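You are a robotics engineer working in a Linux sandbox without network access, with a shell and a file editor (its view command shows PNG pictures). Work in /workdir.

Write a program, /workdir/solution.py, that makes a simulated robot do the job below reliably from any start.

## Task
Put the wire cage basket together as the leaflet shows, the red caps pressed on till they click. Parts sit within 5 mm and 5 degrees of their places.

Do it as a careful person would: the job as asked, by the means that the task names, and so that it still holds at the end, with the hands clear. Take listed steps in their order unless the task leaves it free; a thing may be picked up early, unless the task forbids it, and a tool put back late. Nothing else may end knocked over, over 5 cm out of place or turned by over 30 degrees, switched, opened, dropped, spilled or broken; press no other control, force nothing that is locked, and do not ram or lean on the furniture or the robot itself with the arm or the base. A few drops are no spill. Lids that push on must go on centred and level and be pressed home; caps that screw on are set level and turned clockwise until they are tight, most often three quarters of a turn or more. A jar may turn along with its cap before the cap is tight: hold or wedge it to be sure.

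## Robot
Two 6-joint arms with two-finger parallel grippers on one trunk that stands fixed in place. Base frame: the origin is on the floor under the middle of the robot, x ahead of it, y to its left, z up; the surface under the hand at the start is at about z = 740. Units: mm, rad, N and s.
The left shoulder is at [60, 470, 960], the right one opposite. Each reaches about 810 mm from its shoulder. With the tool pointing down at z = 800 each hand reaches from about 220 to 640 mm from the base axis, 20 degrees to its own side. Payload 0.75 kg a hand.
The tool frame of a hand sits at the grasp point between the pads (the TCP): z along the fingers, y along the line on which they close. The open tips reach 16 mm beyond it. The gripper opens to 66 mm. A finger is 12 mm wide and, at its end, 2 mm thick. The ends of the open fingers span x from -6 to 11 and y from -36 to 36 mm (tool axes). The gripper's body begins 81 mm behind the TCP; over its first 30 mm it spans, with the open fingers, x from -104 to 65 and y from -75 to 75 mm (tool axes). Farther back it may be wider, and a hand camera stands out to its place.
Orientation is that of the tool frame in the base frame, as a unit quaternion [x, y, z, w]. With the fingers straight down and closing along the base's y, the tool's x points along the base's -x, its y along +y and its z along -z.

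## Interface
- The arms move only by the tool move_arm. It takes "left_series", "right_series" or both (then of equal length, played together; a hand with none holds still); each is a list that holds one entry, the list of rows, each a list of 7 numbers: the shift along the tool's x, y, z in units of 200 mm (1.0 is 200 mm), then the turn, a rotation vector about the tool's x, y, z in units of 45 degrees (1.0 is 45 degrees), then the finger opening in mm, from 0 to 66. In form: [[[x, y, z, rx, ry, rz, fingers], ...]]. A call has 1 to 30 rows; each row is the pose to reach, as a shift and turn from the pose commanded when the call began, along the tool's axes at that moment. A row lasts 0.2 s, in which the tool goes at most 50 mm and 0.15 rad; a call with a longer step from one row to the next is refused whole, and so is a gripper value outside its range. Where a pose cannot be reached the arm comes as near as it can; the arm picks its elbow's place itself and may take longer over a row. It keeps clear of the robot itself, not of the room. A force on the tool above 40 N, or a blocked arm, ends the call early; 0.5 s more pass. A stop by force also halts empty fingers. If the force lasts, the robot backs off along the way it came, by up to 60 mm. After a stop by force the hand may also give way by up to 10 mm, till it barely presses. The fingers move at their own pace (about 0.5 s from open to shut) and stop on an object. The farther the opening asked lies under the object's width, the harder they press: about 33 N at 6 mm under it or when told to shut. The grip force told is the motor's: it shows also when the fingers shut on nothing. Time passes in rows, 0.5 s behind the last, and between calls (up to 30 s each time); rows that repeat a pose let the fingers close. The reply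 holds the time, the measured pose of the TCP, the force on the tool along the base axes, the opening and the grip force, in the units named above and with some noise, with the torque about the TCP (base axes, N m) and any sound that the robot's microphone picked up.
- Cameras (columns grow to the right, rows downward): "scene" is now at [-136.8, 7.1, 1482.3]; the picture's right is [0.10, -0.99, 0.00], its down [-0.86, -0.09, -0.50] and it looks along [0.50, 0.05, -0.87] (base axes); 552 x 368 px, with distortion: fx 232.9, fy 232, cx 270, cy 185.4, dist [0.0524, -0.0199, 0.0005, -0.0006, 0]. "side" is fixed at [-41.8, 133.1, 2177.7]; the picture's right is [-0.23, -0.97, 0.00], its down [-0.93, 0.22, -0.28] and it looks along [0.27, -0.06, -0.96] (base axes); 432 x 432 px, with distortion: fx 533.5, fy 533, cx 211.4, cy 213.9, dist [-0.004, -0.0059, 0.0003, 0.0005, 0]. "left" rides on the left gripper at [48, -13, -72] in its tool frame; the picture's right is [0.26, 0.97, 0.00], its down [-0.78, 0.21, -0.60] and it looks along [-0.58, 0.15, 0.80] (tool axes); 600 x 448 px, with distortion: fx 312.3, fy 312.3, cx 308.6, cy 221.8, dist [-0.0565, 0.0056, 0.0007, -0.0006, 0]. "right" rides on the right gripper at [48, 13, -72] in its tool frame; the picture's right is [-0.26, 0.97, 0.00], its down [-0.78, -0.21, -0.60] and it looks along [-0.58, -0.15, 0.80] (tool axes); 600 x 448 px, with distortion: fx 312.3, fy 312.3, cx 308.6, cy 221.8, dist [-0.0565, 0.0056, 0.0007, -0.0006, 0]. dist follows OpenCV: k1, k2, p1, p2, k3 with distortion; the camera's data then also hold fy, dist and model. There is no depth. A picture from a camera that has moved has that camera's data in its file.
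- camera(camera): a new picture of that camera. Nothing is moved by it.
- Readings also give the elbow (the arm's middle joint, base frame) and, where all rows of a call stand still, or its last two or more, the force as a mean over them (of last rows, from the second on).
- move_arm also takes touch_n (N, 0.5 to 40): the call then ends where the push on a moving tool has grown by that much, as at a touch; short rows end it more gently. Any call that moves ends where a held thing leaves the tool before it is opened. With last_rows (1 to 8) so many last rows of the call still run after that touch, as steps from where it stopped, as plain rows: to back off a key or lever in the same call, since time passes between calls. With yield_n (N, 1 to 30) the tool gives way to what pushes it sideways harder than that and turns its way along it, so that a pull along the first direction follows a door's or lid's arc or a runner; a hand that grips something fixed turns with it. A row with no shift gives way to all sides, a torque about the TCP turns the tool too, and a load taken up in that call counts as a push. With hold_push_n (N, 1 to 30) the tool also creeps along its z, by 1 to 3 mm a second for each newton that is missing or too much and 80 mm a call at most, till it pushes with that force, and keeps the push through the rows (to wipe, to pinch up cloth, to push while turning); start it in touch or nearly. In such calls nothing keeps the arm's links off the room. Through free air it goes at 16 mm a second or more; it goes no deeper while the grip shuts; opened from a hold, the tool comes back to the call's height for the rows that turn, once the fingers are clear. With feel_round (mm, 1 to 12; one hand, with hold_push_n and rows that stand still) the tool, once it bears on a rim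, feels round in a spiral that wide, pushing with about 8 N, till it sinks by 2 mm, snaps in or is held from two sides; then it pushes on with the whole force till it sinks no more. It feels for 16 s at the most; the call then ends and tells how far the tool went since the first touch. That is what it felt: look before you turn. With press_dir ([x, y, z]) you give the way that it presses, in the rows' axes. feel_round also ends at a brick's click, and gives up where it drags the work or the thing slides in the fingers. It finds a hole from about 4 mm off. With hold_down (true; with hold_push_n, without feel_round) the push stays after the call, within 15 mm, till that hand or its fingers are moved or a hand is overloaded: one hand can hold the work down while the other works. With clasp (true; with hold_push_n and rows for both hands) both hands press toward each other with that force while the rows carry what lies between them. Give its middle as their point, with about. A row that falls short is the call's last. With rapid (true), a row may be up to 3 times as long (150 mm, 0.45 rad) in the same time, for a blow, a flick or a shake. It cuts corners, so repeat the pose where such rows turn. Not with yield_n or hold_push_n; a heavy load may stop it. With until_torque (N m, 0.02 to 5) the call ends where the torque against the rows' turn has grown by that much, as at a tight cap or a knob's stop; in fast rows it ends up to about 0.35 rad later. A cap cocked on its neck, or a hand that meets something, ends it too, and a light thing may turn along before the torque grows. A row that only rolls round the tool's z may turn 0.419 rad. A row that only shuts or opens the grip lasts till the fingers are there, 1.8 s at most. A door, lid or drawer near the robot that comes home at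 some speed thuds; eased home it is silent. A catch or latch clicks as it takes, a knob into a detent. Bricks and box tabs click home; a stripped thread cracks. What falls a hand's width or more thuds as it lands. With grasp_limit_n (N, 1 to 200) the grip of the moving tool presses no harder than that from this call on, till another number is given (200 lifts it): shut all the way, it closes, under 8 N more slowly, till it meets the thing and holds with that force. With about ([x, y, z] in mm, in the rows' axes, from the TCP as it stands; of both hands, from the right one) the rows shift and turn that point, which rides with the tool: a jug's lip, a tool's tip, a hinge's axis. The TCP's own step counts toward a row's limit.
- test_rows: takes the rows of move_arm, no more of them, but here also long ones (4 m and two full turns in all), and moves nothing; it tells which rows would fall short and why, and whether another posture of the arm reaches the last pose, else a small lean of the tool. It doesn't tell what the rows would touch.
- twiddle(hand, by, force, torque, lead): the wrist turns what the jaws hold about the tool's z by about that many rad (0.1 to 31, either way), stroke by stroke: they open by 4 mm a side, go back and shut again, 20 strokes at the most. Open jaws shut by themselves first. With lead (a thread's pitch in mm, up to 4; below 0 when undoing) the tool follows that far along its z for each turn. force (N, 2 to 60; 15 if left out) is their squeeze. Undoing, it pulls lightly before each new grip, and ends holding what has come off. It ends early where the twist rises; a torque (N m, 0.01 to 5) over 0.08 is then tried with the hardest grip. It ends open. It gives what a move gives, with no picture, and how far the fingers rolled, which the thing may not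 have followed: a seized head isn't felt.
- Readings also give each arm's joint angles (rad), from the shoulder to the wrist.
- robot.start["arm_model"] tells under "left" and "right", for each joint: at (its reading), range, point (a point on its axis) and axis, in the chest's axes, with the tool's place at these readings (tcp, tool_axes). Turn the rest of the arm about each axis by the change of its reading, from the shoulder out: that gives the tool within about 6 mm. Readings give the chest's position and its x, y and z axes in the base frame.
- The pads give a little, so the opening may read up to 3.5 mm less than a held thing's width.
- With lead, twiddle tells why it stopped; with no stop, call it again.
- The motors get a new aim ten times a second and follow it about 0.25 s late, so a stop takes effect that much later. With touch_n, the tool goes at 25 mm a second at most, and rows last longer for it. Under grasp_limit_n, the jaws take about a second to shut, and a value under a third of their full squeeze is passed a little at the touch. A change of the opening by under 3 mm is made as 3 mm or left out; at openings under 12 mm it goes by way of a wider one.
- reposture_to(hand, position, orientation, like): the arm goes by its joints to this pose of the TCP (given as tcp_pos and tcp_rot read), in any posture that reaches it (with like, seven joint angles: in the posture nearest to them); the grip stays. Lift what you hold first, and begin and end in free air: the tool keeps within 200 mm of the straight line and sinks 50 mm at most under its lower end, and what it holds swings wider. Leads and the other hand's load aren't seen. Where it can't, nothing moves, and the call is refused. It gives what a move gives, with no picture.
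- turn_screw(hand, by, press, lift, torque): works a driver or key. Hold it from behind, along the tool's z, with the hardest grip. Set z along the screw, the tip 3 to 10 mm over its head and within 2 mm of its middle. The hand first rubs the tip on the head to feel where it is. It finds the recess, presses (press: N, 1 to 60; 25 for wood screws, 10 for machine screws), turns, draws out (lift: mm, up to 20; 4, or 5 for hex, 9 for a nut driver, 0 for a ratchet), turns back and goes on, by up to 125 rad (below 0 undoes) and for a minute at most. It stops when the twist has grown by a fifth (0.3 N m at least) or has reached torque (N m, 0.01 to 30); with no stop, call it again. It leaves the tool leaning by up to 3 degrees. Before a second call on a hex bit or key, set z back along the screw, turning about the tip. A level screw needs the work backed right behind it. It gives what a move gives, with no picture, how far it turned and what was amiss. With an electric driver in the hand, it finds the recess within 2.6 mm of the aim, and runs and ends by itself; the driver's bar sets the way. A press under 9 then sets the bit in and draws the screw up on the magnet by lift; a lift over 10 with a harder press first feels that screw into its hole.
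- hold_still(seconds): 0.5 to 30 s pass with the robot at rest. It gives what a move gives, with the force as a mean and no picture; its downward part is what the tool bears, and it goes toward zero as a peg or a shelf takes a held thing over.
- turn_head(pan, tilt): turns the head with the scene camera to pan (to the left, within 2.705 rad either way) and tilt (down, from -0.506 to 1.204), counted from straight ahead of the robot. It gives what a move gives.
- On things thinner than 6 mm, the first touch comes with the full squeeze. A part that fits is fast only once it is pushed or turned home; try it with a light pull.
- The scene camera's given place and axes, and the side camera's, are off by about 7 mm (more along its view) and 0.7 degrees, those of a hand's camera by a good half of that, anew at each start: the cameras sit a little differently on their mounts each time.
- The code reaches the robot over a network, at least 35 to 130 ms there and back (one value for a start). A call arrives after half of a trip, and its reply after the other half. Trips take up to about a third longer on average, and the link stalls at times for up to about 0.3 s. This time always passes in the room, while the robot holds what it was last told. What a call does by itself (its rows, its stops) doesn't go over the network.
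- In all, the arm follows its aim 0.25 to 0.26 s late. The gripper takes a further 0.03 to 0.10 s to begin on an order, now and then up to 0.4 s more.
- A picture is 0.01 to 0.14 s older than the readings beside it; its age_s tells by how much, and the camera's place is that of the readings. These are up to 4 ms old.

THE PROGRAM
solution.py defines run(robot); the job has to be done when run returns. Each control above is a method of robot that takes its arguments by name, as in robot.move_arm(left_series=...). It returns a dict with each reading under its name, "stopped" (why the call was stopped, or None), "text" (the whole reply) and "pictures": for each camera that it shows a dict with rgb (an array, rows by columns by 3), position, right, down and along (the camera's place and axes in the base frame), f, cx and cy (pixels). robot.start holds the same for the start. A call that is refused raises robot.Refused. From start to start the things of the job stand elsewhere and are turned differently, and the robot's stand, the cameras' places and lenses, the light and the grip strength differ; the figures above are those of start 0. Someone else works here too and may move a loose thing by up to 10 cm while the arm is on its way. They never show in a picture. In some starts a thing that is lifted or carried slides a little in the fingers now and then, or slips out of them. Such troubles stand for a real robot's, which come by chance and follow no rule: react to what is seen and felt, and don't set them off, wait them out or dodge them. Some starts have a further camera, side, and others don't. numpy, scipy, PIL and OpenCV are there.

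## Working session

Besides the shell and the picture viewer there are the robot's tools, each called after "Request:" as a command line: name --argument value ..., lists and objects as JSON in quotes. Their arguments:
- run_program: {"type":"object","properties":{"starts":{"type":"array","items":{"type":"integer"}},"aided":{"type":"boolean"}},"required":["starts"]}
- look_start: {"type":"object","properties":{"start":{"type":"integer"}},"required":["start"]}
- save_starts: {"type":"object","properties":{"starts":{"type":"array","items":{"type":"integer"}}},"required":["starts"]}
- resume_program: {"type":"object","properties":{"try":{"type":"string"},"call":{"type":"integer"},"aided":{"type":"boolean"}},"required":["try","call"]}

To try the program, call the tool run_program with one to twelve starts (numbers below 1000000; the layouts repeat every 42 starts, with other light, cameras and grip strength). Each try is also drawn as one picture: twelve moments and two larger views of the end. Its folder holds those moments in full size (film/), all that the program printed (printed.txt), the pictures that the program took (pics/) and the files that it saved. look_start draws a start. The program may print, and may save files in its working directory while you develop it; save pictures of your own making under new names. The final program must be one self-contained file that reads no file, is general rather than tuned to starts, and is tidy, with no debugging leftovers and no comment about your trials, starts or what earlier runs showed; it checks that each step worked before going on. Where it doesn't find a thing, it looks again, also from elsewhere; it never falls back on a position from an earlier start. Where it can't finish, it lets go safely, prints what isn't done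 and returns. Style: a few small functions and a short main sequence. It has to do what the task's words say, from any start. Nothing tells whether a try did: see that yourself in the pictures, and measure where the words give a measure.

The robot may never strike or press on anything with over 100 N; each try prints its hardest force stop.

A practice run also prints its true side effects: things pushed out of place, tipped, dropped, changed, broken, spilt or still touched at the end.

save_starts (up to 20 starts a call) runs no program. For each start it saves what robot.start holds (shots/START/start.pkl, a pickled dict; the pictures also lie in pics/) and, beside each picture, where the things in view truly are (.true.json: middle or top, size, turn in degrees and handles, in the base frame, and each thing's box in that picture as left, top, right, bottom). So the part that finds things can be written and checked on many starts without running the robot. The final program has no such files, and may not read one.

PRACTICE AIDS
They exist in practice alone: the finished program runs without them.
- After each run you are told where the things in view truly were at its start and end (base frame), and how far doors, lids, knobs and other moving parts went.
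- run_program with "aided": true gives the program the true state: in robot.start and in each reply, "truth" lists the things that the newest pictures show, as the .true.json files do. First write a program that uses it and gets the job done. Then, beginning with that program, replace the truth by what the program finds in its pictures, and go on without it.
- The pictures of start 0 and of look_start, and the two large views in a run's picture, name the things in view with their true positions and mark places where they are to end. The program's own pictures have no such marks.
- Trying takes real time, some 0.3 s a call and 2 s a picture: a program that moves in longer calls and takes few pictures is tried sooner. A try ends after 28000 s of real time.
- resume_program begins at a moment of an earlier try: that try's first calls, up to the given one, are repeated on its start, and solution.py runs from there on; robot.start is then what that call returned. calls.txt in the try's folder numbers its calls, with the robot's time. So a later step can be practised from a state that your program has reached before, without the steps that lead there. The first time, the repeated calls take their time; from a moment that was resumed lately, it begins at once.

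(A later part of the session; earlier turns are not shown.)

Request:
run_program --starts '[1,6,15,24,29,5]' --aided true

```text
start 1: the program ran to its end; ended at 1690 s after 840 calls; force stops 0; side effects: cage left was dropped, not set down; cage divider was dropped, not set down; picture: runs/018_start1/film.png
truly, at the start (base frame, mm): basket deck middle [456.0, 74.0, 774.0], turned -88.0 degrees; corner post middle [530.0, -159.0, 825.0], turned -95.0 degrees; corner post middle [524.0, -231.0, 825.0], turned -95.0 degrees; corner post middle [450.0, -152.0, 825.0], turned -95.0 degrees; corner post middle [444.0, -224.0, 825.0], turned -95.0 degrees; long wire panel middle [537.0, 411.0, 813.0], turned -94.0 degrees; long wire panel middle [472.0, 416.0, 813.0], turned -94.0 degrees; short wire panel middle [408.0, 421.0, 813.0], turned -94.0 degrees; short wire panel middle [343.0, 426.0, 813.0], turned -94.0 degrees; low wire divider middle [278.0, 431.0, 800.0], turned -94.0 degrees; post cap middle [378.0, -290.0, 749.0], turned 89.0 degrees; post cap middle [457.0, -313.0, 749.0], turned 33.0 degrees; post cap middle [625.0, -218.0, 749.0], turned -134.0 degrees; post cap middle [285.0, -40.0, 749.0], turned 16.0 degrees; post stand middle [487.0, -192.0, 755.0], turned -95.0 degrees; panel rack middle [407.0, 421.0, 765.0], turned -94.0 degrees
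truly, at the end (base frame, mm): basket deck middle [456.0, 74.0, 774.0], turned -88.0 degrees; corner post middle [364.0, 199.0, 827.0], turned -88.0 degrees; corner post middle [548.0, -52.0, 827.0], turned -179.0 degrees; corner post middle [540.0, 204.0, 828.0], turned 2.0 degrees; corner post middle [371.0, -57.0, 827.0], turned 2.0 degrees; long wire panel middle [368.0, 70.0, 833.0], turned 92.0 degrees; long wire panel middle [544.0, 76.0, 833.0], turned -89.0 degrees; short wire panel middle [502.0, 244.0, 795.0], turned 10.0 degrees; short wire panel middle [452.0, 201.0, 833.0], turned -179.0 degrees; low wire divider middle [456.0, 75.0, 820.0], turned 2.0 degrees; post cap middle [480.0, -209.0, 779.0], turned 78.0 degrees; post cap middle [437.0, -237.0, 779.0], turned -20.0 degrees; post cap middle [371.0, -57.0, 906.0], turned -71.0 degrees; post cap middle [540.0, 203.0, 906.0], turned 21.0 degrees; light switch rocker middle [786.0, 400.0, 1243.0], turned to 7.0 degrees (shut -7.0, open 7.0)
truly, parts that move: light switch rocker turns from -7 (shut) to 7 (open) degrees: 7 at the start, 7 to 7 on the way, 7 at the end; door lever turns from 0 (shut) to 40 (open) degrees: -0 at the start, -0 to -0 on the way, -0 at the end
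Stopped, since the short panel is not where it should be. Not in place: 2 x short panel, 2 x long panel, 4 x cap
Stopped, since the hands cannot bring a cap to its place. Not in place: 1 x short panel, 3 x cap
Stopped, since the hands cannot bring a cap to its place. Not in place: 1 x short panel, 2 x cap

start 6: the program ran to its end; ended at 143 s after 75 calls; force stops 0; side effects: none; picture: runs/018_start6/film.png
truly, at the start (base frame, mm): basket deck middle [452.0, 75.0, 774.0], turned 18.0 degrees; corner post middle [586.0, -172.0, 825.0], turned -93.0 degrees; corner post middle [582.0, -244.0, 825.0], turned -93.0 degrees; corner post middle [506.0, -168.0, 825.0], turned -93.0 degrees; corner post middle [502.0, -240.0, 825.0], turned -93.0 degrees; long wire panel middle [596.0, 411.0, 813.0], turned -87.0 degrees; long wire panel middle [531.0, 407.0, 813.0], turned -87.0 degrees; short wire panel middle [466.0, 404.0, 813.0], turned -87.0 degrees; short wire panel middle [401.0, 400.0, 813.0], turned -87.0 degrees; low wire divider middle [336.0, 396.0, 800.0], turned -87.0 degrees; post cap middle [404.0, -305.0, 749.0], turned -51.0 degrees; post cap middle [660.0, -251.0, 749.0], turned 126.0 degrees; post cap middle [304.0, -347.0, 749.0], turned -146.0 degrees; post cap middle [601.0, -106.0, 749.0], turned -91.0 degrees; panel rack middle [465.0, 403.0, 765.0], turned -87.0 degrees
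truly, at the end (base frame, mm): basket deck middle [452.0, 75.0, 774.0], turned 18.0 degrees; corner post middle [585.0, -172.0, 825.0], turned -93.0 degrees; corner post middle [638.0, -295.0, 754.0], turned 8.0 degrees; corner post middle [506.0, -168.0, 825.0], turned -93.0 degrees; corner post middle [502.0, -240.0, 825.0], turned -93.0 degrees; long wire panel middle [596.0, 411.0, 813.0], turned -87.0 degrees; long wire panel middle [531.0, 407.0, 813.0], turned -87.0 degrees; short wire panel middle [466.0, 404.0, 813.0], turned -87.0 degrees; short wire panel middle [401.0, 400.0, 813.0], turned -87.0 degrees; low wire divider middle [336.0, 396.0, 800.0], turned -87.0 degrees; post cap middle [404.0, -305.0, 749.0], turned -51.0 degrees; post cap middle [670.0, -250.0, 749.0], turned 123.0 degrees; post cap middle [304.0, -347.0, 749.0], turned -146.0 degrees; post cap middle [601.0, -106.0, 749.0], turned -91.0 degrees; light switch rocker middle [835.0, 400.0, 1243.0], turned to 7.0 degrees (shut -7.0, open 7.0)
truly, parts that move: light switch rocker turns from -7 (shut) to 7 (open) degrees: 7 at the start, 7 to 7 on the way, 7 at the end; door lever turns from 0 (shut) to 40 (open) degrees: -0 at the start, -0 to -0 on the way, -0 at the end
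Stopped, since the hands cannot bring a post to its place. Not in place: 4 x post, 1 x divider, 2 x short panel, 2 x long panel, 4 x cap
 fit grasp on the {seat.kind.name}')
<run_path>.Trouble: the hands cannot bring a post to its place

start 15: the program ran to its end; ended at 2850 s after 1262 calls; force stops 0; side effects: cage front on the floor; cage right is still touched; cage front was dropped, not set down; cage left was dropped, not set down; cage post3 was dropped, not set down; cage right was dropped, not set down; picture: runs/018_start15/film.png
truly, at the start (base frame, mm): basket deck middle [406.0, 16.0, 774.0], turned -1.0 degrees; corner post middle [545.0, -248.0, 825.0], turned -71.0 degrees; corner post middle [569.0, -316.0, 825.0], turned -71.0 degrees; corner post middle [469.0, -275.0, 825.0], turned -71.0 degrees; corner post middle [493.0, -343.0, 825.0], turned -71.0 degrees; long wire panel middle [561.0, 304.0, 813.0], turned -90.0 degrees; long wire panel middle [496.0, 305.0, 813.0], turned -90.0 degrees; short wire panel middle [431.0, 305.0, 813.0], turned -90.0 degrees; short wire panel middle [366.0, 305.0, 813.0], turned -90.0 degrees; low wire divider middle [300.0, 305.0, 800.0], turned -90.0 degrees; post cap middle [272.0, -138.0, 749.0], turned -179.0 degrees; post cap middle [294.0, -342.0, 749.0], turned -63.0 degrees; post cap middle [273.0, -276.0, 749.0], turned 39.0 degrees; post cap middle [425.0, -174.0, 749.0], turned 18.0 degrees; panel rack middle [430.0, 305.0, 765.0], turned -90.0 degrees; post stand middle [519.0, -296.0, 755.0], turned -71.0 degrees
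truly, at the end (base frame, mm): basket deck middle [406.0, 16.0, 774.0], turned -1.0 degrees; corner post middle [277.0, -70.0, 827.0], turned -1.0 degrees; corner post middle [533.0, -74.0, 827.0], turned 179.0 degrees; corner post middle [280.0, 107.0, 827.0], turned -1.0 degrees; corner post middle [539.0, 105.0, 841.0], turned -161.0 degrees; long wire panel middle [404.0, -72.0, 833.0], turned -1.0 degrees; long wire panel middle [-76.0, 636.0, 3.0], turned 148.0 degrees; short wire panel middle [278.0, 18.0, 833.0], turned -91.0 degrees; short wire panel middle [9.0, -156.0, 836.0], turned 78.0 degrees; low wire divider middle [404.0, 10.0, 820.0], turned 89.0 degrees; post cap middle [373.0, -131.0, 749.0], turned 178.0 degrees; post cap middle [303.0, -110.0, 749.0], turned -6.0 degrees; post cap middle [277.0, -70.0, 906.0], turned 144.0 degrees; post cap middle [280.0, 107.0, 906.0], turned -91.0 degrees; light switch rocker middle [786.0, 350.0, 1243.0], turned to 7.0 degrees (shut -7.0, open 7.0)
truly, parts that move: light switch rocker turns from -7 (shut) to 7 (open) degrees: 7 at the start, 7 to 7 on the way, 7 at the end
Stopped, since no free way for the left arm. Not in place: 2 x short panel, 2 x long panel, 4 x cap
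Stopped, since the hands cannot pass the long panel on. Not in place: 1 x short panel, 2 x long panel, 4 x cap
Stopped, since the hands cannot bring a cap to its place. Not in place: 1 x short panel, 1 x long panel, 3 x cap
Stopped, since the cap did not go in. Not in place: 1 x short panel, 1 x long panel, 1 x cap

start 24: the program ran to its end; ended at 630 s after 313 calls; force stops 0; side effects: cage post stand tipped; cage post0 is still touched; picture: runs/018_start24/film.png
truly, at the start (base frame, mm): basket deck middle [506.0, 95.0, 774.0], turned -94.0 degrees; corner post middle [583.0, -149.0, 825.0], turned -96.0 degrees; corner post middle [575.0, -221.0, 825.0], turned -96.0 degrees; corner post middle [503.0, -140.0, 825.0], turned -96.0 degrees; corner post middle [495.0, -212.0, 825.0], turned -96.0 degrees; long wire panel middle [604.0, 417.0, 813.0], turned -92.0 degrees; long wire panel middle [539.0, 419.0, 813.0], turned -92.0 degrees; short wire panel middle [474.0, 421.0, 813.0], turned -92.0 degrees; short wire panel middle [409.0, 423.0, 813.0], turned -92.0 degrees; low wire divider middle [344.0, 426.0, 800.0], turned -92.0 degrees; post cap middle [372.0, -214.0, 749.0], turned 141.0 degrees; post cap middle [323.0, 175.0, 749.0], turned -143.0 degrees; post cap middle [350.0, -148.0, 749.0], turned 149.0 degrees; post cap middle [340.0, -51.0, 749.0], turned 161.0 degrees; panel rack middle [473.0, 421.0, 765.0], turned -92.0 degrees
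truly, at the end (base frame, mm): basket deck middle [506.0, 95.0, 774.0], turned -94.0 degrees; corner post middle [215.0, 183.0, 807.0], turned -139.0 degrees; corner post middle [603.0, 217.0, 827.0], turned -4.0 degrees; corner post middle [428.0, 229.0, 827.0], turned -94.0 degrees; corner post middle [585.0, -39.0, 827.0], turned -94.0 degrees; long wire panel middle [604.0, 417.0, 813.0], turned -92.0 degrees; long wire panel middle [539.0, 419.0, 813.0], turned -92.0 degrees; short wire panel middle [474.0, 421.0, 813.0], turned -92.0 degrees; short wire panel middle [409.0, 423.0, 813.0], turned -92.0 degrees; low wire divider middle [344.0, 426.0, 800.0], turned -92.0 degrees; post cap middle [372.0, -214.0, 749.0], turned 141.0 degrees; post cap middle [323.0, 175.0, 749.0], turned -143.0 degrees; post cap middle [350.0, -148.0, 749.0], turned 149.0 degrees; post cap middle [340.0, -51.0, 749.0], turned 161.0 degrees; light switch rocker middle [835.0, 400.0, 1243.0], turned to 7.0 degrees (shut -7.0, open 7.0)
truly, parts that move: light switch rocker turns from -7 (shut) to 7 (open) degrees: 7 at the start, 7 to 7 on the way, 7 at the end
Stopped, since the post has slid in the fingers. Not in place: 1 x post, 1 x divider, 2 x short panel, 2 x long panel, 4 x cap
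nds get no fit grasp on the {seat.kind.name}')
<run_path>.Trouble: the post has slid in the fingers

start 29: the program ran to its end; ended at 1836 s after 918 calls; force stops 0; side effects: cage right on the floor; cage right was dropped, not set down; cage back was dropped, not set down; picture: runs/018_start29/film.png
truly, at the start (base frame, mm): basket deck middle [430.0, 125.0, 774.0], turned -90.0 degrees; corner post middle [488.0, -138.0, 825.0], turned -87.0 degrees; corner post middle [491.0, -210.0, 825.0], turned -87.0 degrees; corner post middle [408.0, -142.0, 825.0], turned -87.0 degrees; corner post middle [412.0, -214.0, 825.0], turned -87.0 degrees; long wire panel middle [546.0, 433.0, 813.0], turned -88.0 degrees; long wire panel middle [481.0, 430.0, 813.0], turned -88.0 degrees; short wire panel middle [416.0, 427.0, 813.0], turned -88.0 degrees; short wire panel middle [351.0, 424.0, 813.0], turned -88.0 degrees; low wire divider middle [286.0, 421.0, 800.0], turned -88.0 degrees; post cap middle [602.0, -237.0, 749.0], turned 154.0 degrees; post cap middle [347.0, -144.0, 749.0], turned 94.0 degrees; post cap middle [426.0, -304.0, 749.0], turned 147.0 degrees; post cap middle [270.0, -13.0, 749.0], turned -93.0 degrees; post stand middle [450.0, -176.0, 755.0], turned -87.0 degrees; panel rack middle [415.0, 427.0, 765.0], turned -88.0 degrees
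truly, at the end (base frame, mm): basket deck middle [424.0, 129.0, 774.0], turned -88.0 degrees; corner post middle [331.0, 253.0, 827.0], turned -178.0 degrees; corner post middle [517.0, 4.0, 827.0], turned -178.0 degrees; corner post middle [507.0, 260.0, 827.0], turned 3.0 degrees; corner post middle [342.0, -3.0, 827.0], turned -88.0 degrees; long wire panel middle [336.0, 126.0, 833.0], turned 93.0 degrees; long wire panel middle [512.0, 132.0, 833.0], turned -88.0 degrees; short wire panel middle [418.0, 256.0, 833.0], turned -178.0 degrees; short wire panel middle [188.0, -329.0, 3.0], turned -88.0 degrees; low wire divider middle [422.0, 130.0, 820.0], turned -178.0 degrees; post cap middle [299.0, -58.0, 749.0], turned 178.0 degrees; post cap middle [331.0, 253.0, 906.0], turned 24.0 degrees; post cap middle [437.0, -296.0, 749.0], turned 150.0 degrees; post cap middle [507.0, 260.0, 906.0], turned -104.0 degrees; light switch rocker middle [786.0, 450.0, 1243.0], turned to 7.0 degrees (shut -7.0, open 7.0)
truly, parts that move: light switch rocker turns from -7 (shut) to 7 (open) degrees: 7 at the start, 7 to 7 on the way, 7 at the end; door lever turns from 0 (shut) to 40 (open) degrees: -0 at the start, -0 to -0 on the way, -0 at the end
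Stopped, since no free way for the left arm. Not in place: 2 x short panel, 2 x long panel, 4 x cap
Stopped, since the hands cannot bring a cap to its place. Not in place: 1 x short panel, 2 x cap
Stopped, since the cap did not go in. Not in place: 1 x short panel, 1 x cap

start 5: the program ran to its end; ended at 316 s after 160 calls; force stops 0; side effects: none; picture: runs/018_start5/film.png
truly, at the start (base frame, mm): basket deck middle [459.0, 65.0, 774.0], turned 101.0 degrees; corner post middle [530.0, -149.0, 825.0], turned -88.0 degrees; corner post middle [532.0, -221.0, 825.0], turned -88.0 degrees; corner post middle [450.0, -151.0, 825.0], turned -88.0 degrees; corner post middle [452.0, -223.0, 825.0], turned -88.0 degrees; long wire panel middle [595.0, 415.0, 813.0], turned -91.0 degrees; long wire panel middle [530.0, 416.0, 813.0], turned -91.0 degrees; short wire panel middle [465.0, 417.0, 813.0], turned -91.0 degrees; short wire panel middle [400.0, 418.0, 813.0], turned -91.0 degrees; low wire divider middle [335.0, 418.0, 800.0], turned -91.0 degrees; post cap middle [341.0, -321.0, 749.0], turned 59.0 degrees; post cap middle [340.0, -172.0, 749.0], turned 126.0 degrees; post cap middle [414.0, -299.0, 749.0], turned 135.0 degrees; post cap middle [543.0, -291.0, 749.0], turned 148.0 degrees; post stand middle [491.0, -186.0, 755.0], turned -88.0 degrees; panel rack middle [464.0, 417.0, 765.0], turned -91.0 degrees
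truly, at the end (base frame, mm): basket deck middle [459.0, 65.0, 774.0], turned 101.0 degrees; corner post middle [529.0, -150.0, 825.0], turned -89.0 degrees; corner post middle [569.0, -44.0, 827.0], turned -169.0 degrees; corner post middle [455.0, 177.0, 786.0], turned 105.0 degrees; corner post middle [450.0, -223.0, 825.0], turned -89.0 degrees; long wire panel middle [595.0, 415.0, 813.0], turned -91.0 degrees; long wire panel middle [530.0, 416.0, 813.0], turned -91.0 degrees; short wire panel middle [465.0, 417.0, 813.0], turned -91.0 degrees; short wire panel middle [400.0, 418.0, 813.0], turned -91.0 degrees; low wire divider middle [335.0, 418.0, 800.0], turned -91.0 degrees; post cap middle [341.0, -321.0, 749.0], turned 59.0 degrees; post cap middle [340.0, -172.0, 749.0], turned 126.0 degrees; post cap middle [414.0, -299.0, 749.0], turned 135.0 degrees; post cap middle [543.0, -291.0, 749.0], turned 148.0 degrees; light switch rocker middle [836.0, 400.0, 1243.0], turned to 7.0 degrees (shut -7.0, open 7.0)
truly, parts that move: light switch rocker turns from -7 (shut) to 7 (open) degrees: 7 at the start, 7 to 7 on the way, 7 at the end
Stopped, since the hands cannot bring a post to its place. Not in place: 3 x post, 1 x divider, 2 x short panel, 2 x long panel, 4 x cap
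 fit grasp on the {seat.kind.name}')
<run_path>.Trouble: the hands cannot bring a post to its place
```

```bash
cd /workdir/dev; python3 s2.py 018 | sed 's/\[[0-9]* TROUBLE forced drop\]//g; s/\[\([0-9]*\) DROP[^]]*\][^]]*\][^]]*\]/[\1 DROP]/g; s/  */ /g'
```

```text
start1 p. pH. p[138 DROP][151 hunt [24.3 24.2 21.5] [20, 22, 37, 17]][151 FOUND post [1. 0.1 0. ] est-true [-2.9 -2.2 2.4] yaw 130.0 tilt 90][159 hunt [25.2 25. 24.5] [16, 22, 38, 14, 23, 32, 28]][159 FOUND post [-0. 1. 0.] est-true [-3.2 -2.3 1. ] yaw 130.0 tilt 90] pH. p(218c1po). d<267 ['heard: thud']>[268 DROP][281 hunt [29.5 29.2 21.7] [37, 8, 47, 24]][281 FOUND divider [ 0.1 -1. 0.1] est-true [-1.4 -1.1 2.2] yaw -162.0 tilt 83][289 hunt [36.1 35.9 35.6] [36, 11, 43, 23, 47, 49, 39]][289 FOUND divider [-0.1 1. 0.2] est-true [ 0.2 -0.2 1.2] yaw -162.0 tilt 83] dH(308c2di)[308 divider is not where it should be][316 hunt [31.4 26.6 25.2] [32, 36, 25]][316 FOUND divider [ 0.2 -0.3 0.9] est-true [-4.7 7. -4.5] yaw 25.0 tilt 42][321 hunt [35.7 31.3 19.8] [23, 38, 43, 38, 34]][321 FOUND divider [ 0.2 -0.6 0.8] est-true [-0.9 1.8 -0.1] yaw 25.0 tilt 42]H. sH<373 ['heard: thud']>[374 DROP][387 hunt [31.4 31.3 30.8] [20, 36, 35, 33]][387 FOUND short panel [0. 0.4 0.9] est-true [-1.2 -2. 5. ] yaw -94.0 tilt 26][395 hunt [30.7 30.6 30.2] [20, 32, 37, 28, 30, 38, 26]][395 FOUND short panel [-0. 0.4 0.9] est-true [-2.3 -2.1 1.9] yaw -94.0 tilt 26] s[404 left hand missed the short panel] s[416 left hand missed the short panel] sH(435c1sh)[435 short panel has slid in the fingers][443 hunt [31.2 31.2 30.3] [17, 46, 29]][443 FOUND short panel [-0.8 0.5 0.3] est-true [ 23.1 27.1 -89.2] yaw 83.0 tilt 39][448 hunt [18.6 15.2 14.5] [8, 39, 19, 14, 10]][448 FOUND short panel [ 0.7 0.6 -0.2] est-true [-16.7 18.3 -12. ] yaw 83.0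 tilt 39]H[460 right hand missed the short panel]H(465c3sh)[469 short panel is not where it should be][477 hunt [38.7 28.8 27.7] [7, 56, 52]][477 FOUND short panel [ 0.7 -0.7 0.2] est-true [ 321.2 144.4 -225. ] yaw 109.0 til][482 hunt [35.4 34.8 33.5] [16, 28, 35, 49, 46]][482 FOUND short panel [0.2 0.8 0.6] est-true [ 293.6 75.3 -191.4] yaw 109.0 tilt 2]H(487c7sh)[487 short panel is not where it should be][495 hunt [32.2 31.5 27. ] [66, 4, 25]][495 FOUND short panel [-0.2 0.4 -0.9] est-true [-159.3 -173.1 3.6] yaw -94.0 til][500 hunt [25.3 24.6 23. ] [45, 14, 24, -6, 49]][500 FOUND short panel [ 0.2 -0.5 -0.8] est-true [-158.3 -151.7 6.3] yaw -94.0 til]H(503c6sh)[503 short panel is not where it should be][503 TROUBLE GAVE UP the short panel is not where it should be]<506 ['heard: thud']> s. l. l[606 left arm was stopped: stopped in row 4 (left hand): the held thing left the tool][607 DROP][620 hunt [30.5 30.3 28.2] [31, 34, 26, 29]][620 FOUND long panel [-0. -0. 1.] est-true [-1.9 0.8 2.8] yaw -94.0 tilt 1][628 hunt [33.7 33.5 32.8] [31, 30, 27, 29, 23, 50, 42]][628 FOUND long panel [-0. -0. 1.] est-true [-1.9 -0.4 0.8] yaw -94.0 tilt 1] l. c. c<726 ['heard: thud']>[727 DROP][740 hunt [37.5 37.3 36.1] [43, 10, 59, 36]][740 FOUND cap [0.1 0.1 1. ] est-true [-5.2 -2. 0.8] yaw -20.0 tilt 0][748 hunt [33.4 33.3 32.7] [42, 13, 54, 36, 27, 32, 26]][748 FOUND cap [-0. -0.1 -1. ] est-true [-5.5 -1.7 -0.9] yaw -20.0 tilt 0][748 hands cannot bring a cap to its place][755 TROUBLE GAVE UP the hands cannot bring a cap to its place] c<770 ['heard: thud']>[771 DROP][784 hunt [38. 37.1 36.5] [55, 12, 48, 35]][784 FOUND cap [-0. 0. 1.] est-true [-5.8 -1.7 1.6] yaw 78.0 tilt 0][792 hunt [36.7 36.3 35.4] [52, 16, 46, 31, 33, 61, 16]][792 FOUND cap [-0. 0. -1.] est-true [-5.6 -2.5 -0.5] yaw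 78.0 tilt 0][792 hands cannot bring a cap to its place][799 TROUBLE GAVE UP the hands cannot bring a cap to its place] c. DONE END 840 1690s cpu252
start15 pH<51 ['heard: thud']>[52 DROP][65 hunt [28.2 28. 27.4] [37, 28, 24, 22]][65 FOUND post [ 0. -0. 1.] est-true [-0.8 3.1 3.5] yaw -61.0 tilt 0][73 hunt [23.8 23. 22.1] [35, 23, 25, 18, 19, 28, 14]][73 FOUND post [ 0. 0. -1.] est-true [-1. 2.2 14.5] yaw -61.0 tilt 0] pH. p(145c8po)[145 post has slid in the fingers](150c8po)[150 post has slid in the fingers]. p. p[234 DROP][247 hunt [32. 31.5 29.8] [34, 24, 43, 26]][247 FOUND post [0.2 1. 0.1] est-true [-1.1 2.6 3.3] yaw -78.0 tilt 90][255 hunt [30.2 30. 29.2] [29, 28, 29, 26, 36, 42, 18]][255 FOUND post [ 1. -0. 0.] est-true [-0.8 1.2 0.9] yaw -78.0 tilt 90] pH. d. s<356 ['heard: thud']>[357 DROP][370 hunt [35.5 34.7 21. ] [27, 30, 48, 35]][370 FOUND short panel [ 0.7 -0.7 -0. ] est-true [-2.5 1.5 1.1] yaw -115.0 tilt 91][378 hunt [35. 34.7 34.1] [29, 26, 50, 33, 48, 44, 13]][378 FOUND short panel [-0.7 0.7 0. ] est-true [-1.4 1.4 0.4] yaw -115.0 tilt 91] sH(416c6sh)[416 short panel has slid in the fingers][424 hunt [33.1 31.4 24.6] [14, 57, 27]][424 FOUND short panel [-0.2 0.8 0.6] est-true [ 322.6 305.3 -121.3] yaw 73.0 tilt][424 hunt [33.1 33. 30.9] [14, 57, 27]][424 FOUND short panel [-0.2 0.8 0.6] est-true [ 322.9 305.3 -120.8] yaw 73.0 tilt]H(428c7sh)[428 short panel has slid in the fingers][436 hunt [32.5 30.2 22.6] [10, 30, 56]][436 FOUND short panel [-0.3 -0.9 0.3] est-true [-90.7 86.9 -7.9] yaw -90.0 tilt 1][441 hunt [29. 28.2 27. ] [-7, 21, 58, 49, 22]][441 FOUND short panel [ 0.4 -0.9 -0. ] est-true [-107.4 139.4 -32.8] yaw -90.0 til]H(444c8sh)[444 short panel has slid in the fingers][452 hunt [38.1 37.2 22.9] [8, 49, 56]][452 FOUND short panel [-0.3 0.9 0.3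] est-true [-72.4 92.6 -17.5] yaw -90.0 tilt 1][457 hunt [32.5 31.2 29. ] [-2, 51, 62, 27, 23]][457 FOUND short panel [ 0. -0.9 -0.4] est-true [-70.3 163.7 -47.2] yaw -90.0 tilt 1]H(460c5sh)[460 short panel has slid in the fingers][463 hunt [68.6 68. 66.9] [68]][463 FOUND short panel [-0.8 -0.5 0.1] est-true [ -62.5 -714.8 28.6] yaw -90.0 til][468 hunt [26.8 25.3 22.5] [62, 17, 0]][468 FOUND short panel [ 0.7 0.5 -0.4] est-true [ -8.8 -675.3 93. ] yaw -90.0 til]H[468 TROUBLE no free way for the left arm]H[469 TROUBLE no free way for the left arm][469 TROUBLE GAVE UP no free way for the left arm]<470 ['heard: thud']><471 ['heard: thud']> s<486 ['heard: thud']>[487 DROP][500 hunt [36.7 36.5 35.7] [31, 45, 39, 30]][500 FOUND short panel [-0. 0.2 1. ] est-true [0.7 1.2 0.9] yaw 61.0 tilt 13][508 hunt [36.7 36.5 36.1] [31, 47, 35, 30, 44, 31, 34]][508 FOUND short panel [-0. -0.2 1. ] est-true [0.6 0.5 0. ] yaw 61.0 tilt 13] s. l<563 ['heard: thud']>[564 DROP][577 hunt [40.6 40.4 38.6] [36, 48, 40, 37]][577 FOUND long panel [ 0.2 0.9 -0.2] est-true [0.2 5.1 2.4] yaw -142.0 tilt 103][585 hunt [38.5 38.2 37.7] [37, 45, 40, 34, 42, 35, 33]][585 FOUND long panel [ 0.2 1. -0.2] est-true [-1.1 3.1 1.9] yaw -142.0 tilt 103] l(603c3lo)[603 long panel is not where it should be][611 hunt [39. 38.1 23.4] [21, 47, 47]][611 FOUND long panel [-0. -0.3 0.9] est-true [ 0.8 2.3 -0.1] yaw 3.0 tilt 18][616 hunt [38.7 38.2 15.3] [22, 46, 47, 30, 46]][616 FOUND long panel [-0. 0.3 1. ] est-true [0.8 2.4 1. ] yaw 3.0 tilt 17]H(621c5lo)[621 long panel has slid in the fingers][629 hunt [45.1 30.2 27.4] [33, 55, 46]][629 FOUND long panel [-0.7 0.7 -0.3] est-true [ 238.9 -29.1 -147.7] yaw 49.0 tilt ][634 hunt [35.9 34.8 31.8] [37, 47, 44, -3, 53]][634 FOUND long panel [-0.4 -0.7 0.6] est-true [ 118.2 -283.5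 37.6] yaw -90.0 tilt]H(638c6lo)[638 long panel is not where it should be][646 hunt [35.2 33. 25.2] [60, 11, 33]][646 FOUND long panel [-0. -0.8 0.6] est-true [201.5 100.3 -30. ] yaw -90.0 tilt 1][646 hunt [37.7 37.3 34.6] [49, 18, 45]][646 FOUND long panel [0.5 0.8 0.4] est-true [ 159.4 -156.3 12.1] yaw -90.0 tilt 1]H(650c5lo)[650 long panel has slid in the fingers][658 hunt [32.4 30. 23. ] [29, 57, 9]][658 FOUND long panel [-0.3 -0.9 0.3] est-true [ 132.1 -232.1 39.4] yaw -90.0 tilt][663 hunt [24.8 24.7 21.8] [19, 51, 6, 40, 6]][663 FOUND long panel [0.2 0.9 0.4] est-true [ 141.5 -187.7 35.4] yaw -90.0 tilt 1]H(666c5lo)[666 long panel has slid in the fingers][674 hunt [35. 31. 27.2] [66, 38, 0]][674 FOUND long panel [0.9 0.5 0. ] est-true [ -44.1 -712.5 29.7] yaw -90.0 tilt 1][679 hunt [20.3 20.2 19.6] [63, 38, 0, 0, -1]][679 FOUND long panel [-0.8 -0.5 0.2] est-true [ -50.7 -698.7 51.6] yaw -90.0 tilt][679 hands cannot pass the long panel on][680 TROUBLE GAVE UP the hands cannot pass the long panel on]<681 ['heard: thud, thud, thud']> l[700 DROP][713 hunt [31.9 31.7 30.9] [22, 34, 38, 32]][713 FOUND long panel [ 0. -0.9 0.5] est-true [-1.1 3. 1.2] yaw 107.0 tilt 59][721 hunt [33.8 33.8 33.3] [22, 34, 38, 32, 43, 39, 25]][721 FOUND long panel [ 0. -0.9 0.5] est-true [-1.1 3. 1.2] yaw 107.0 tilt 59] l[730 left hand missed the long panel] l[743 left hand missed the long panel] l[749 long panel is not where it should be][760 hunt [28.7 28.3 27.8] [10, 37, 38, 28]][760 FOUND long panel [ 0. -0.9 0.3] est-true [-1.9 3.2 1.5] yaw 109.0 tilt 70][768 hunt [32.7 32.3 32. ] [11, 35, 38, 23, 41, 39, 38]][768 FOUND long panel [-0. -0.9 0.4] est-true [-1. 2.4 -0.1] yaw 109.0 tilt 70] l(785c6lo)[785 long panel is not where it should be][793 hunt [44. 43.7 34. ] [27, 52, 52]][793 FOUND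 long panel [-0.1 0.4 0.9] est-true [1.6 1.7 1.1] yaw 17.0 tilt 29][798 hunt [42.3 41.8 32. ] [26, 54, 51, 43, 34]][798 FOUND long panel [-0.1 0.4 0.9] est-true [-1.8 2.1 0.8] yaw 17.0 tilt 28][803 long panel has slid in the fingers][811 hunt [44.6 44.1 31.8] [23, 54, 56]][811 FOUND long panel [-0.1 -0.2 1. ] est-true [0.9 4.3 0.1] yaw 3.0 tilt 14][816 hunt [44. 43.8 21.4] [20, 54, 54, 44, 46]][816 FOUND long panel [0.1 0.2 1. ] est-true [-2.1 2.2 0.4] yaw 3.0 tilt 14]. c[853 cap is not where it should be] c<874 ['heard: thud']>[875 DROP][888 hunt [46.4 46.2 45.7] [69, 9, 62, 43]][888 FOUND cap [0.1 0.1 1. ] est-true [-1. 1.2 1.3] yaw 18.0 tilt 0][896 hunt [42.5 42.2 41.6] [69, 16, 53, 38, 23, 63, 31]][896 FOUND cap [0. 0. 1.] est-true [-0.9 1. 0.6] yaw 18.0 tilt 0] c~920. c<949 ['heard: thud']>[950 DROP][963 hunt [38.4 38.2 37.6] [64, 26, 58, 4]][963 FOUND cap [0.1 0.1 1. ] est-true [0.1 1.3 1.8] yaw 178.0 tilt 0][971 hunt [29.6 29.6 28.9] [59, 27, 62, 0, 19, 17, 21]][971 FOUND cap [-0. -0.1 -1. ] est-true [-0.8 1.7 -0.6] yaw 178.0 tilt 0][971 hands cannot bring a cap to its place][978 TROUBLE GAVE UP the hands cannot bring a cap to its place] c<994 ['heard: thud']>[995 DROP][1008 hunt [42.4 41.8 41.2] [66, 11, 60, 30]][1008 FOUND cap [-0.1 0.1 1. ] est-true [-0.4 2.2 1.2] yaw 38.0 tilt 0][1016 hunt [41.9 41.7 41.3] [69, 21, 41, 33, 66, 32, 27]][1016 FOUND cap [ 0. -0.1 1. ] est-true [-0.2 1.4 0.4] yaw 38.0 tilt 0] c. c<1062 ['heard: thud']>[1063 DROP][1076 hunt [34. 33.9 32.8] [43, 30, 46, 15]][1076 FOUND cap [ 0. -1. 0.1] est-true [-2.8 3.7 1. ] yaw 35.0 tilt 82][1084 hunt [29.1 28.9 28.3] [38, 30, 43, 15, 13, 39, 23]][1084 FOUND cap [ 0.4 -0.9 0. ] est-true [-2.6 3.7 1. ] yaw 35.0 tilt 82] c(1088c1de)~1107[1115 cap did not go in]~1130[1140 cap did not go in]~1156[1165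 cap did not go in]~1178[1186 cap did not go in]~1201[1209 cap did not go in]~1224[1234 cap did not go in]~1248[1256 cap did not go in][1256 TROUBLE GAVE UP the cap did not go in]<1259 ['heard: thud']> DONE END 1262 2850s cpu557
start24 pH. p<104 ['heard: thud']>[105 DROP][118 hunt [30.2 29.9 29.1] [33, 30, 42, 14]][118 FOUND post [1. 0.1 0. ] est-true [5.5 0.1 2.6] yaw 151.0 tilt 90][126 hunt [26.1 25.7 25. ] [24, 28, 43, 12, 26, 24, 23]][126 FOUND post [-0. 1. 0.] est-true [5. 0.3 0.9] yaw 151.0 tilt 90] pHH. pHH(217c8po)[217 post has slid in the fingers]H(222c8po)[222 post has slid in the fingers]H(227c5po)[227 post has slid in the fingers]H~267[279 post did not go in](284c4po)[284 post has slid in the fingers](290c2po)[290 post has slid in the fingers].[311 TROUBLE GAVE UP the post has slid in the fingers] END 313 630s cpu73
start29 p. p. p. pH[158 DROP][159 right arm was stopped: stopped in row 7 (right hand): the held thing left the to][160 DROP][173 hunt [25.9 23.1 21.3] [36, 15, 38, 12]][173 FOUND post [-0.3 1. 0.1] est-true [-4. 3.8 7.1] yaw -102.0 tilt 90][181 hunt [22.3 21.8 20. ] [39, 18, 27, 1, 21, 24, 23]][181 FOUND post [-1. -0. 0.] est-true [-2.1 1.9 0.2] yaw -102.0 tilt 90] pH. d. s<295 ['heard: thud']>[296 DROP][309 hunt [31.2 30.6 17.3] [24, 42, 26, 30]][309 FOUND short panel [-0. -0.9 0.4] est-true [-1.3 2.1 -0.2] yaw 176.0 tilt 68][317 hunt [27.4 27. 26.5] [24, 40, 30, 29, 20, 22, 23]][317 FOUND short panel [-0. -0.9 0.4] est-true [-2. 1.2 -0.6] yaw 176.0 tilt 68] sH[335 short panel has slid in the fingers][343 hunt [40. 38.1 30.5] [45, 25, 49]][343 FOUND short panel [0.6 0.8 0.1] est-true [ 241.6 -267.9 44.2] yaw -88.0 tilt 1][348 hunt [32.7 32.7 31. ] [34, 18, 49, 53, 8]][348 FOUND short panel [0.1 0.8 0.6] est-true [ 263.9 -250. 29.7] yaw -88.0 tilt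 1]H(351c5sh)[351 short panel has slid in the fingers][359 hunt [48.1 45.1 27.1] [45, 50, 49]][359 FOUND short panel [0.2 0.8 0.5] est-true [ 251.9 -254.9 39.6] yaw -88.0 tilt 1][364 hunt [30.5 29.8 27.2] [46, 38, 46, 5, 15]][364 FOUND short panel [0.2 0.8 0.5] est-true [ 262.5 -254.9 30.7] yaw -88.0 tilt 1]H[364 TROUBLE no free way for the left arm]H[365 TROUBLE no free way for the left arm]H[366 TROUBLE no free way for the left arm]H[367 TROUBLE no free way for the left arm]H[368 TROUBLE no free way for the left arm][368 TROUBLE GAVE UP no free way for the left arm]<369 ['heard: thud, thud']><370 ['heard: thud']> s. l[428 DROP][441 hunt [28. 27.6 26.8] [36, 19, 33, 23]][441 FOUND long panel [ 0. -0. -1.] est-true [-6.6 -0.9 7.4] yaw -87.0 tilt 0][449 hunt [29.6 29.4 28.8] [28, 22, 34, 20, 31, 41, 27]][449 FOUND long panel [ 0. -0. 1.] est-true [-3.2 3.9 1.3] yaw -87.0 tilt 0] l. l[512 DROP][525 hunt [29.9 23.8 17.3] [25, 30, 39, 23]][525 FOUND long panel [-0. -0.5 0.8] est-true [-3. 1.8 -1.2] yaw -6.0 tilt 34][533 hunt [31.7 31.4 31. ] [26, 25, 43, 20, 48, 46, 11]][533 FOUND long panel [0. 0.5 0.9] est-true [-3.2 1.4 0.5] yaw -6.0 tilt 34] l. c. c. c[676 DROP][689 hunt [43.8 43.7 43.1] [53, 19, 64, 37]][689 FOUND cap [-0.1 -0. 1. ] est-true [-1.4 3.6 0.7] yaw 150.0 tilt 0][697 hunt [41.8 41.4 41. ] [55, 22, 52, 36, 35, 65, 25]][697 FOUND cap [ 0. -0. -1.] est-true [-1.6 2.9 -1.6] yaw 150.0 tilt 0][697 hands cannot bring a cap to its place][704 TROUBLE GAVE UP the hands cannot bring a cap to its place] c<716 ['heard: thud']>[717 DROP][730 hunt [27.4 26.8 25.3] [39, 26, 26, 17]][730 FOUND cap [-0. -1. 0.1] est-true [-2.6 2.3 -0.2] yaw 3.0 tilt 97][738 hunt [23.1 23. 20.7] [34, 27, 25, 16, 26, 18, 12]][738 FOUND cap [ 0.1 -1. 0.1] est-true [-1.9 2.6 -0.3] yaw 3.0 tilt 97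] c~762[770 cap did not go in]~784[791 cap did not go in]~806[816 cap did not go in]~831[840 cap did not go in]~856[864 cap did not go in]~878[886 cap did not go in]~903[913 cap did not go in][913 TROUBLE GAVE UP the cap did not go in] DONE END 918 1836s cpu258
start5 p<52 ['heard: thud']>[53 DROP][66 hunt [26.7 26.2 24.5] [33, 29, 26, 17]][66 FOUND post [ 0. 0.1 -1. ] est-true [-2.1 -1.6 13.8] yaw -168.0 tilt 0][74 hunt [23.7 23.5 22.7] [34, 18, 25, 12, 27, 31, 16]][74 FOUND post [-0. 0. 1.] est-true [ 1.9 -4.2 3. ] yaw -168.0 tilt 0] p. p<131 ['heard: thud']>[132 DROP][145 hunt [23.2 21.3 18.6] [19, 32, 26, 14]][145 FOUND post [-0.5 -0.8 0.3] est-true [104.2 107. -32.9] yaw -169.0 tilt 0][153 hunt [19.4 18.4 17.1] [17, 13, 10, 12, 20, 24, 36]][153 FOUND post [-1. 0.1 -0.2] est-true [126.3 142.4 -29.6] yaw -169.0 tilt 0][153 hands cannot bring a post to its place][160 TROUBLE GAVE UP the hands cannot bring a post to its place] END 160 306s cpu38
start6 p<51 ['heard: thud']>[52 DROP][65 hunt [32.4 26.3 21.2] [22, 46, 14, 45]][65 FOUND post [-0.1 -1. -0.2] est-true [406.1 569.8 -54.9] yaw -93.0 tilt 0][68 hunt [26. 24.2 23. ] [17, 19, 39, 45, 7]][68 FOUND post [ 0.3 0.9 -0.3] est-true [165.2 453.6 3.5] yaw -93.0 tilt 0][68 hands cannot bring a post to its place][75 TROUBLE GAVE UP the hands cannot bring a post to its place] END 75 134s cpu25
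```

```bash
cd /workdir; cd dev; wc -l src/*; cat build.py; ls; ls ../runs | tail -20
```

```text
   63 src/00_head.py
   39 src/10_kin.py
   62 src/20_shape.py
  189 src/25_things.py
  122 src/30_view.py
  146 src/40_filter.py
  178 src/50_arm.py
  108 src/60_room.py
   55 src/65_find.py
   83 src/68_route.py
  163 src/70_plan.py
   81 src/75_survey.py
  129 src/78_hunt.py
  248 src/80_skills.py
  136 src/90_main.py
 1802 total
import sys,glob,re
mode=sys.argv[1];extra=sys.argv[2:]
s=''.join(open(f).read() for f in sorted(glob.glob('/workdir/dev/src/*.py')))
if mode=='final':
    s=''.join(l for l in s.splitlines(True) if not l.rstrip().endswith('# DEV')).rstrip()+'\n'
else:
    for f in extra: s+='\n'+open(f).read()
    s+='\n'+open('/workdir/dev/hooks.py').read()
compile(s,'solution.py','exec')
open('/workdir/solution.py','w').write(s);print(len(s.splitlines()),'lines')
base0.py
build.py
c1.py
d1.py
dbg.py
dry.py
e1.py
ex10.py
ex11.py
ex2.py
ex3.py
ex4.py
ex5.py
ex6.py
ex7.py
ex8.py
ex9.py
f1.py
f2.py
fill_layouts.py
findtest.py
g2.py
g3.py
geo.py
hooks.py
j1.py
j2.py
j3.py
j4.py
j5.py
j6.py
k1.py
layouts.pkl
layouts.py
lg.sh
lib.py
m1.py
m2.py
mont.py
old
plantest.py
poses.pkl
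r1.py
reach.py
replay.py
s1.py
s2.py
src
sub.py
t1.py
t2.py
t3.py
topv.py
016_start3
016_start30
016_start36
016_start9
017_start0
017_start14
017_start17
017_start2
017_start22
017_start26
017_start33
017_start38
017_start39
017_start7
018_start1
018_start15
018_start24
018_start29
018_start5
018_start6
```

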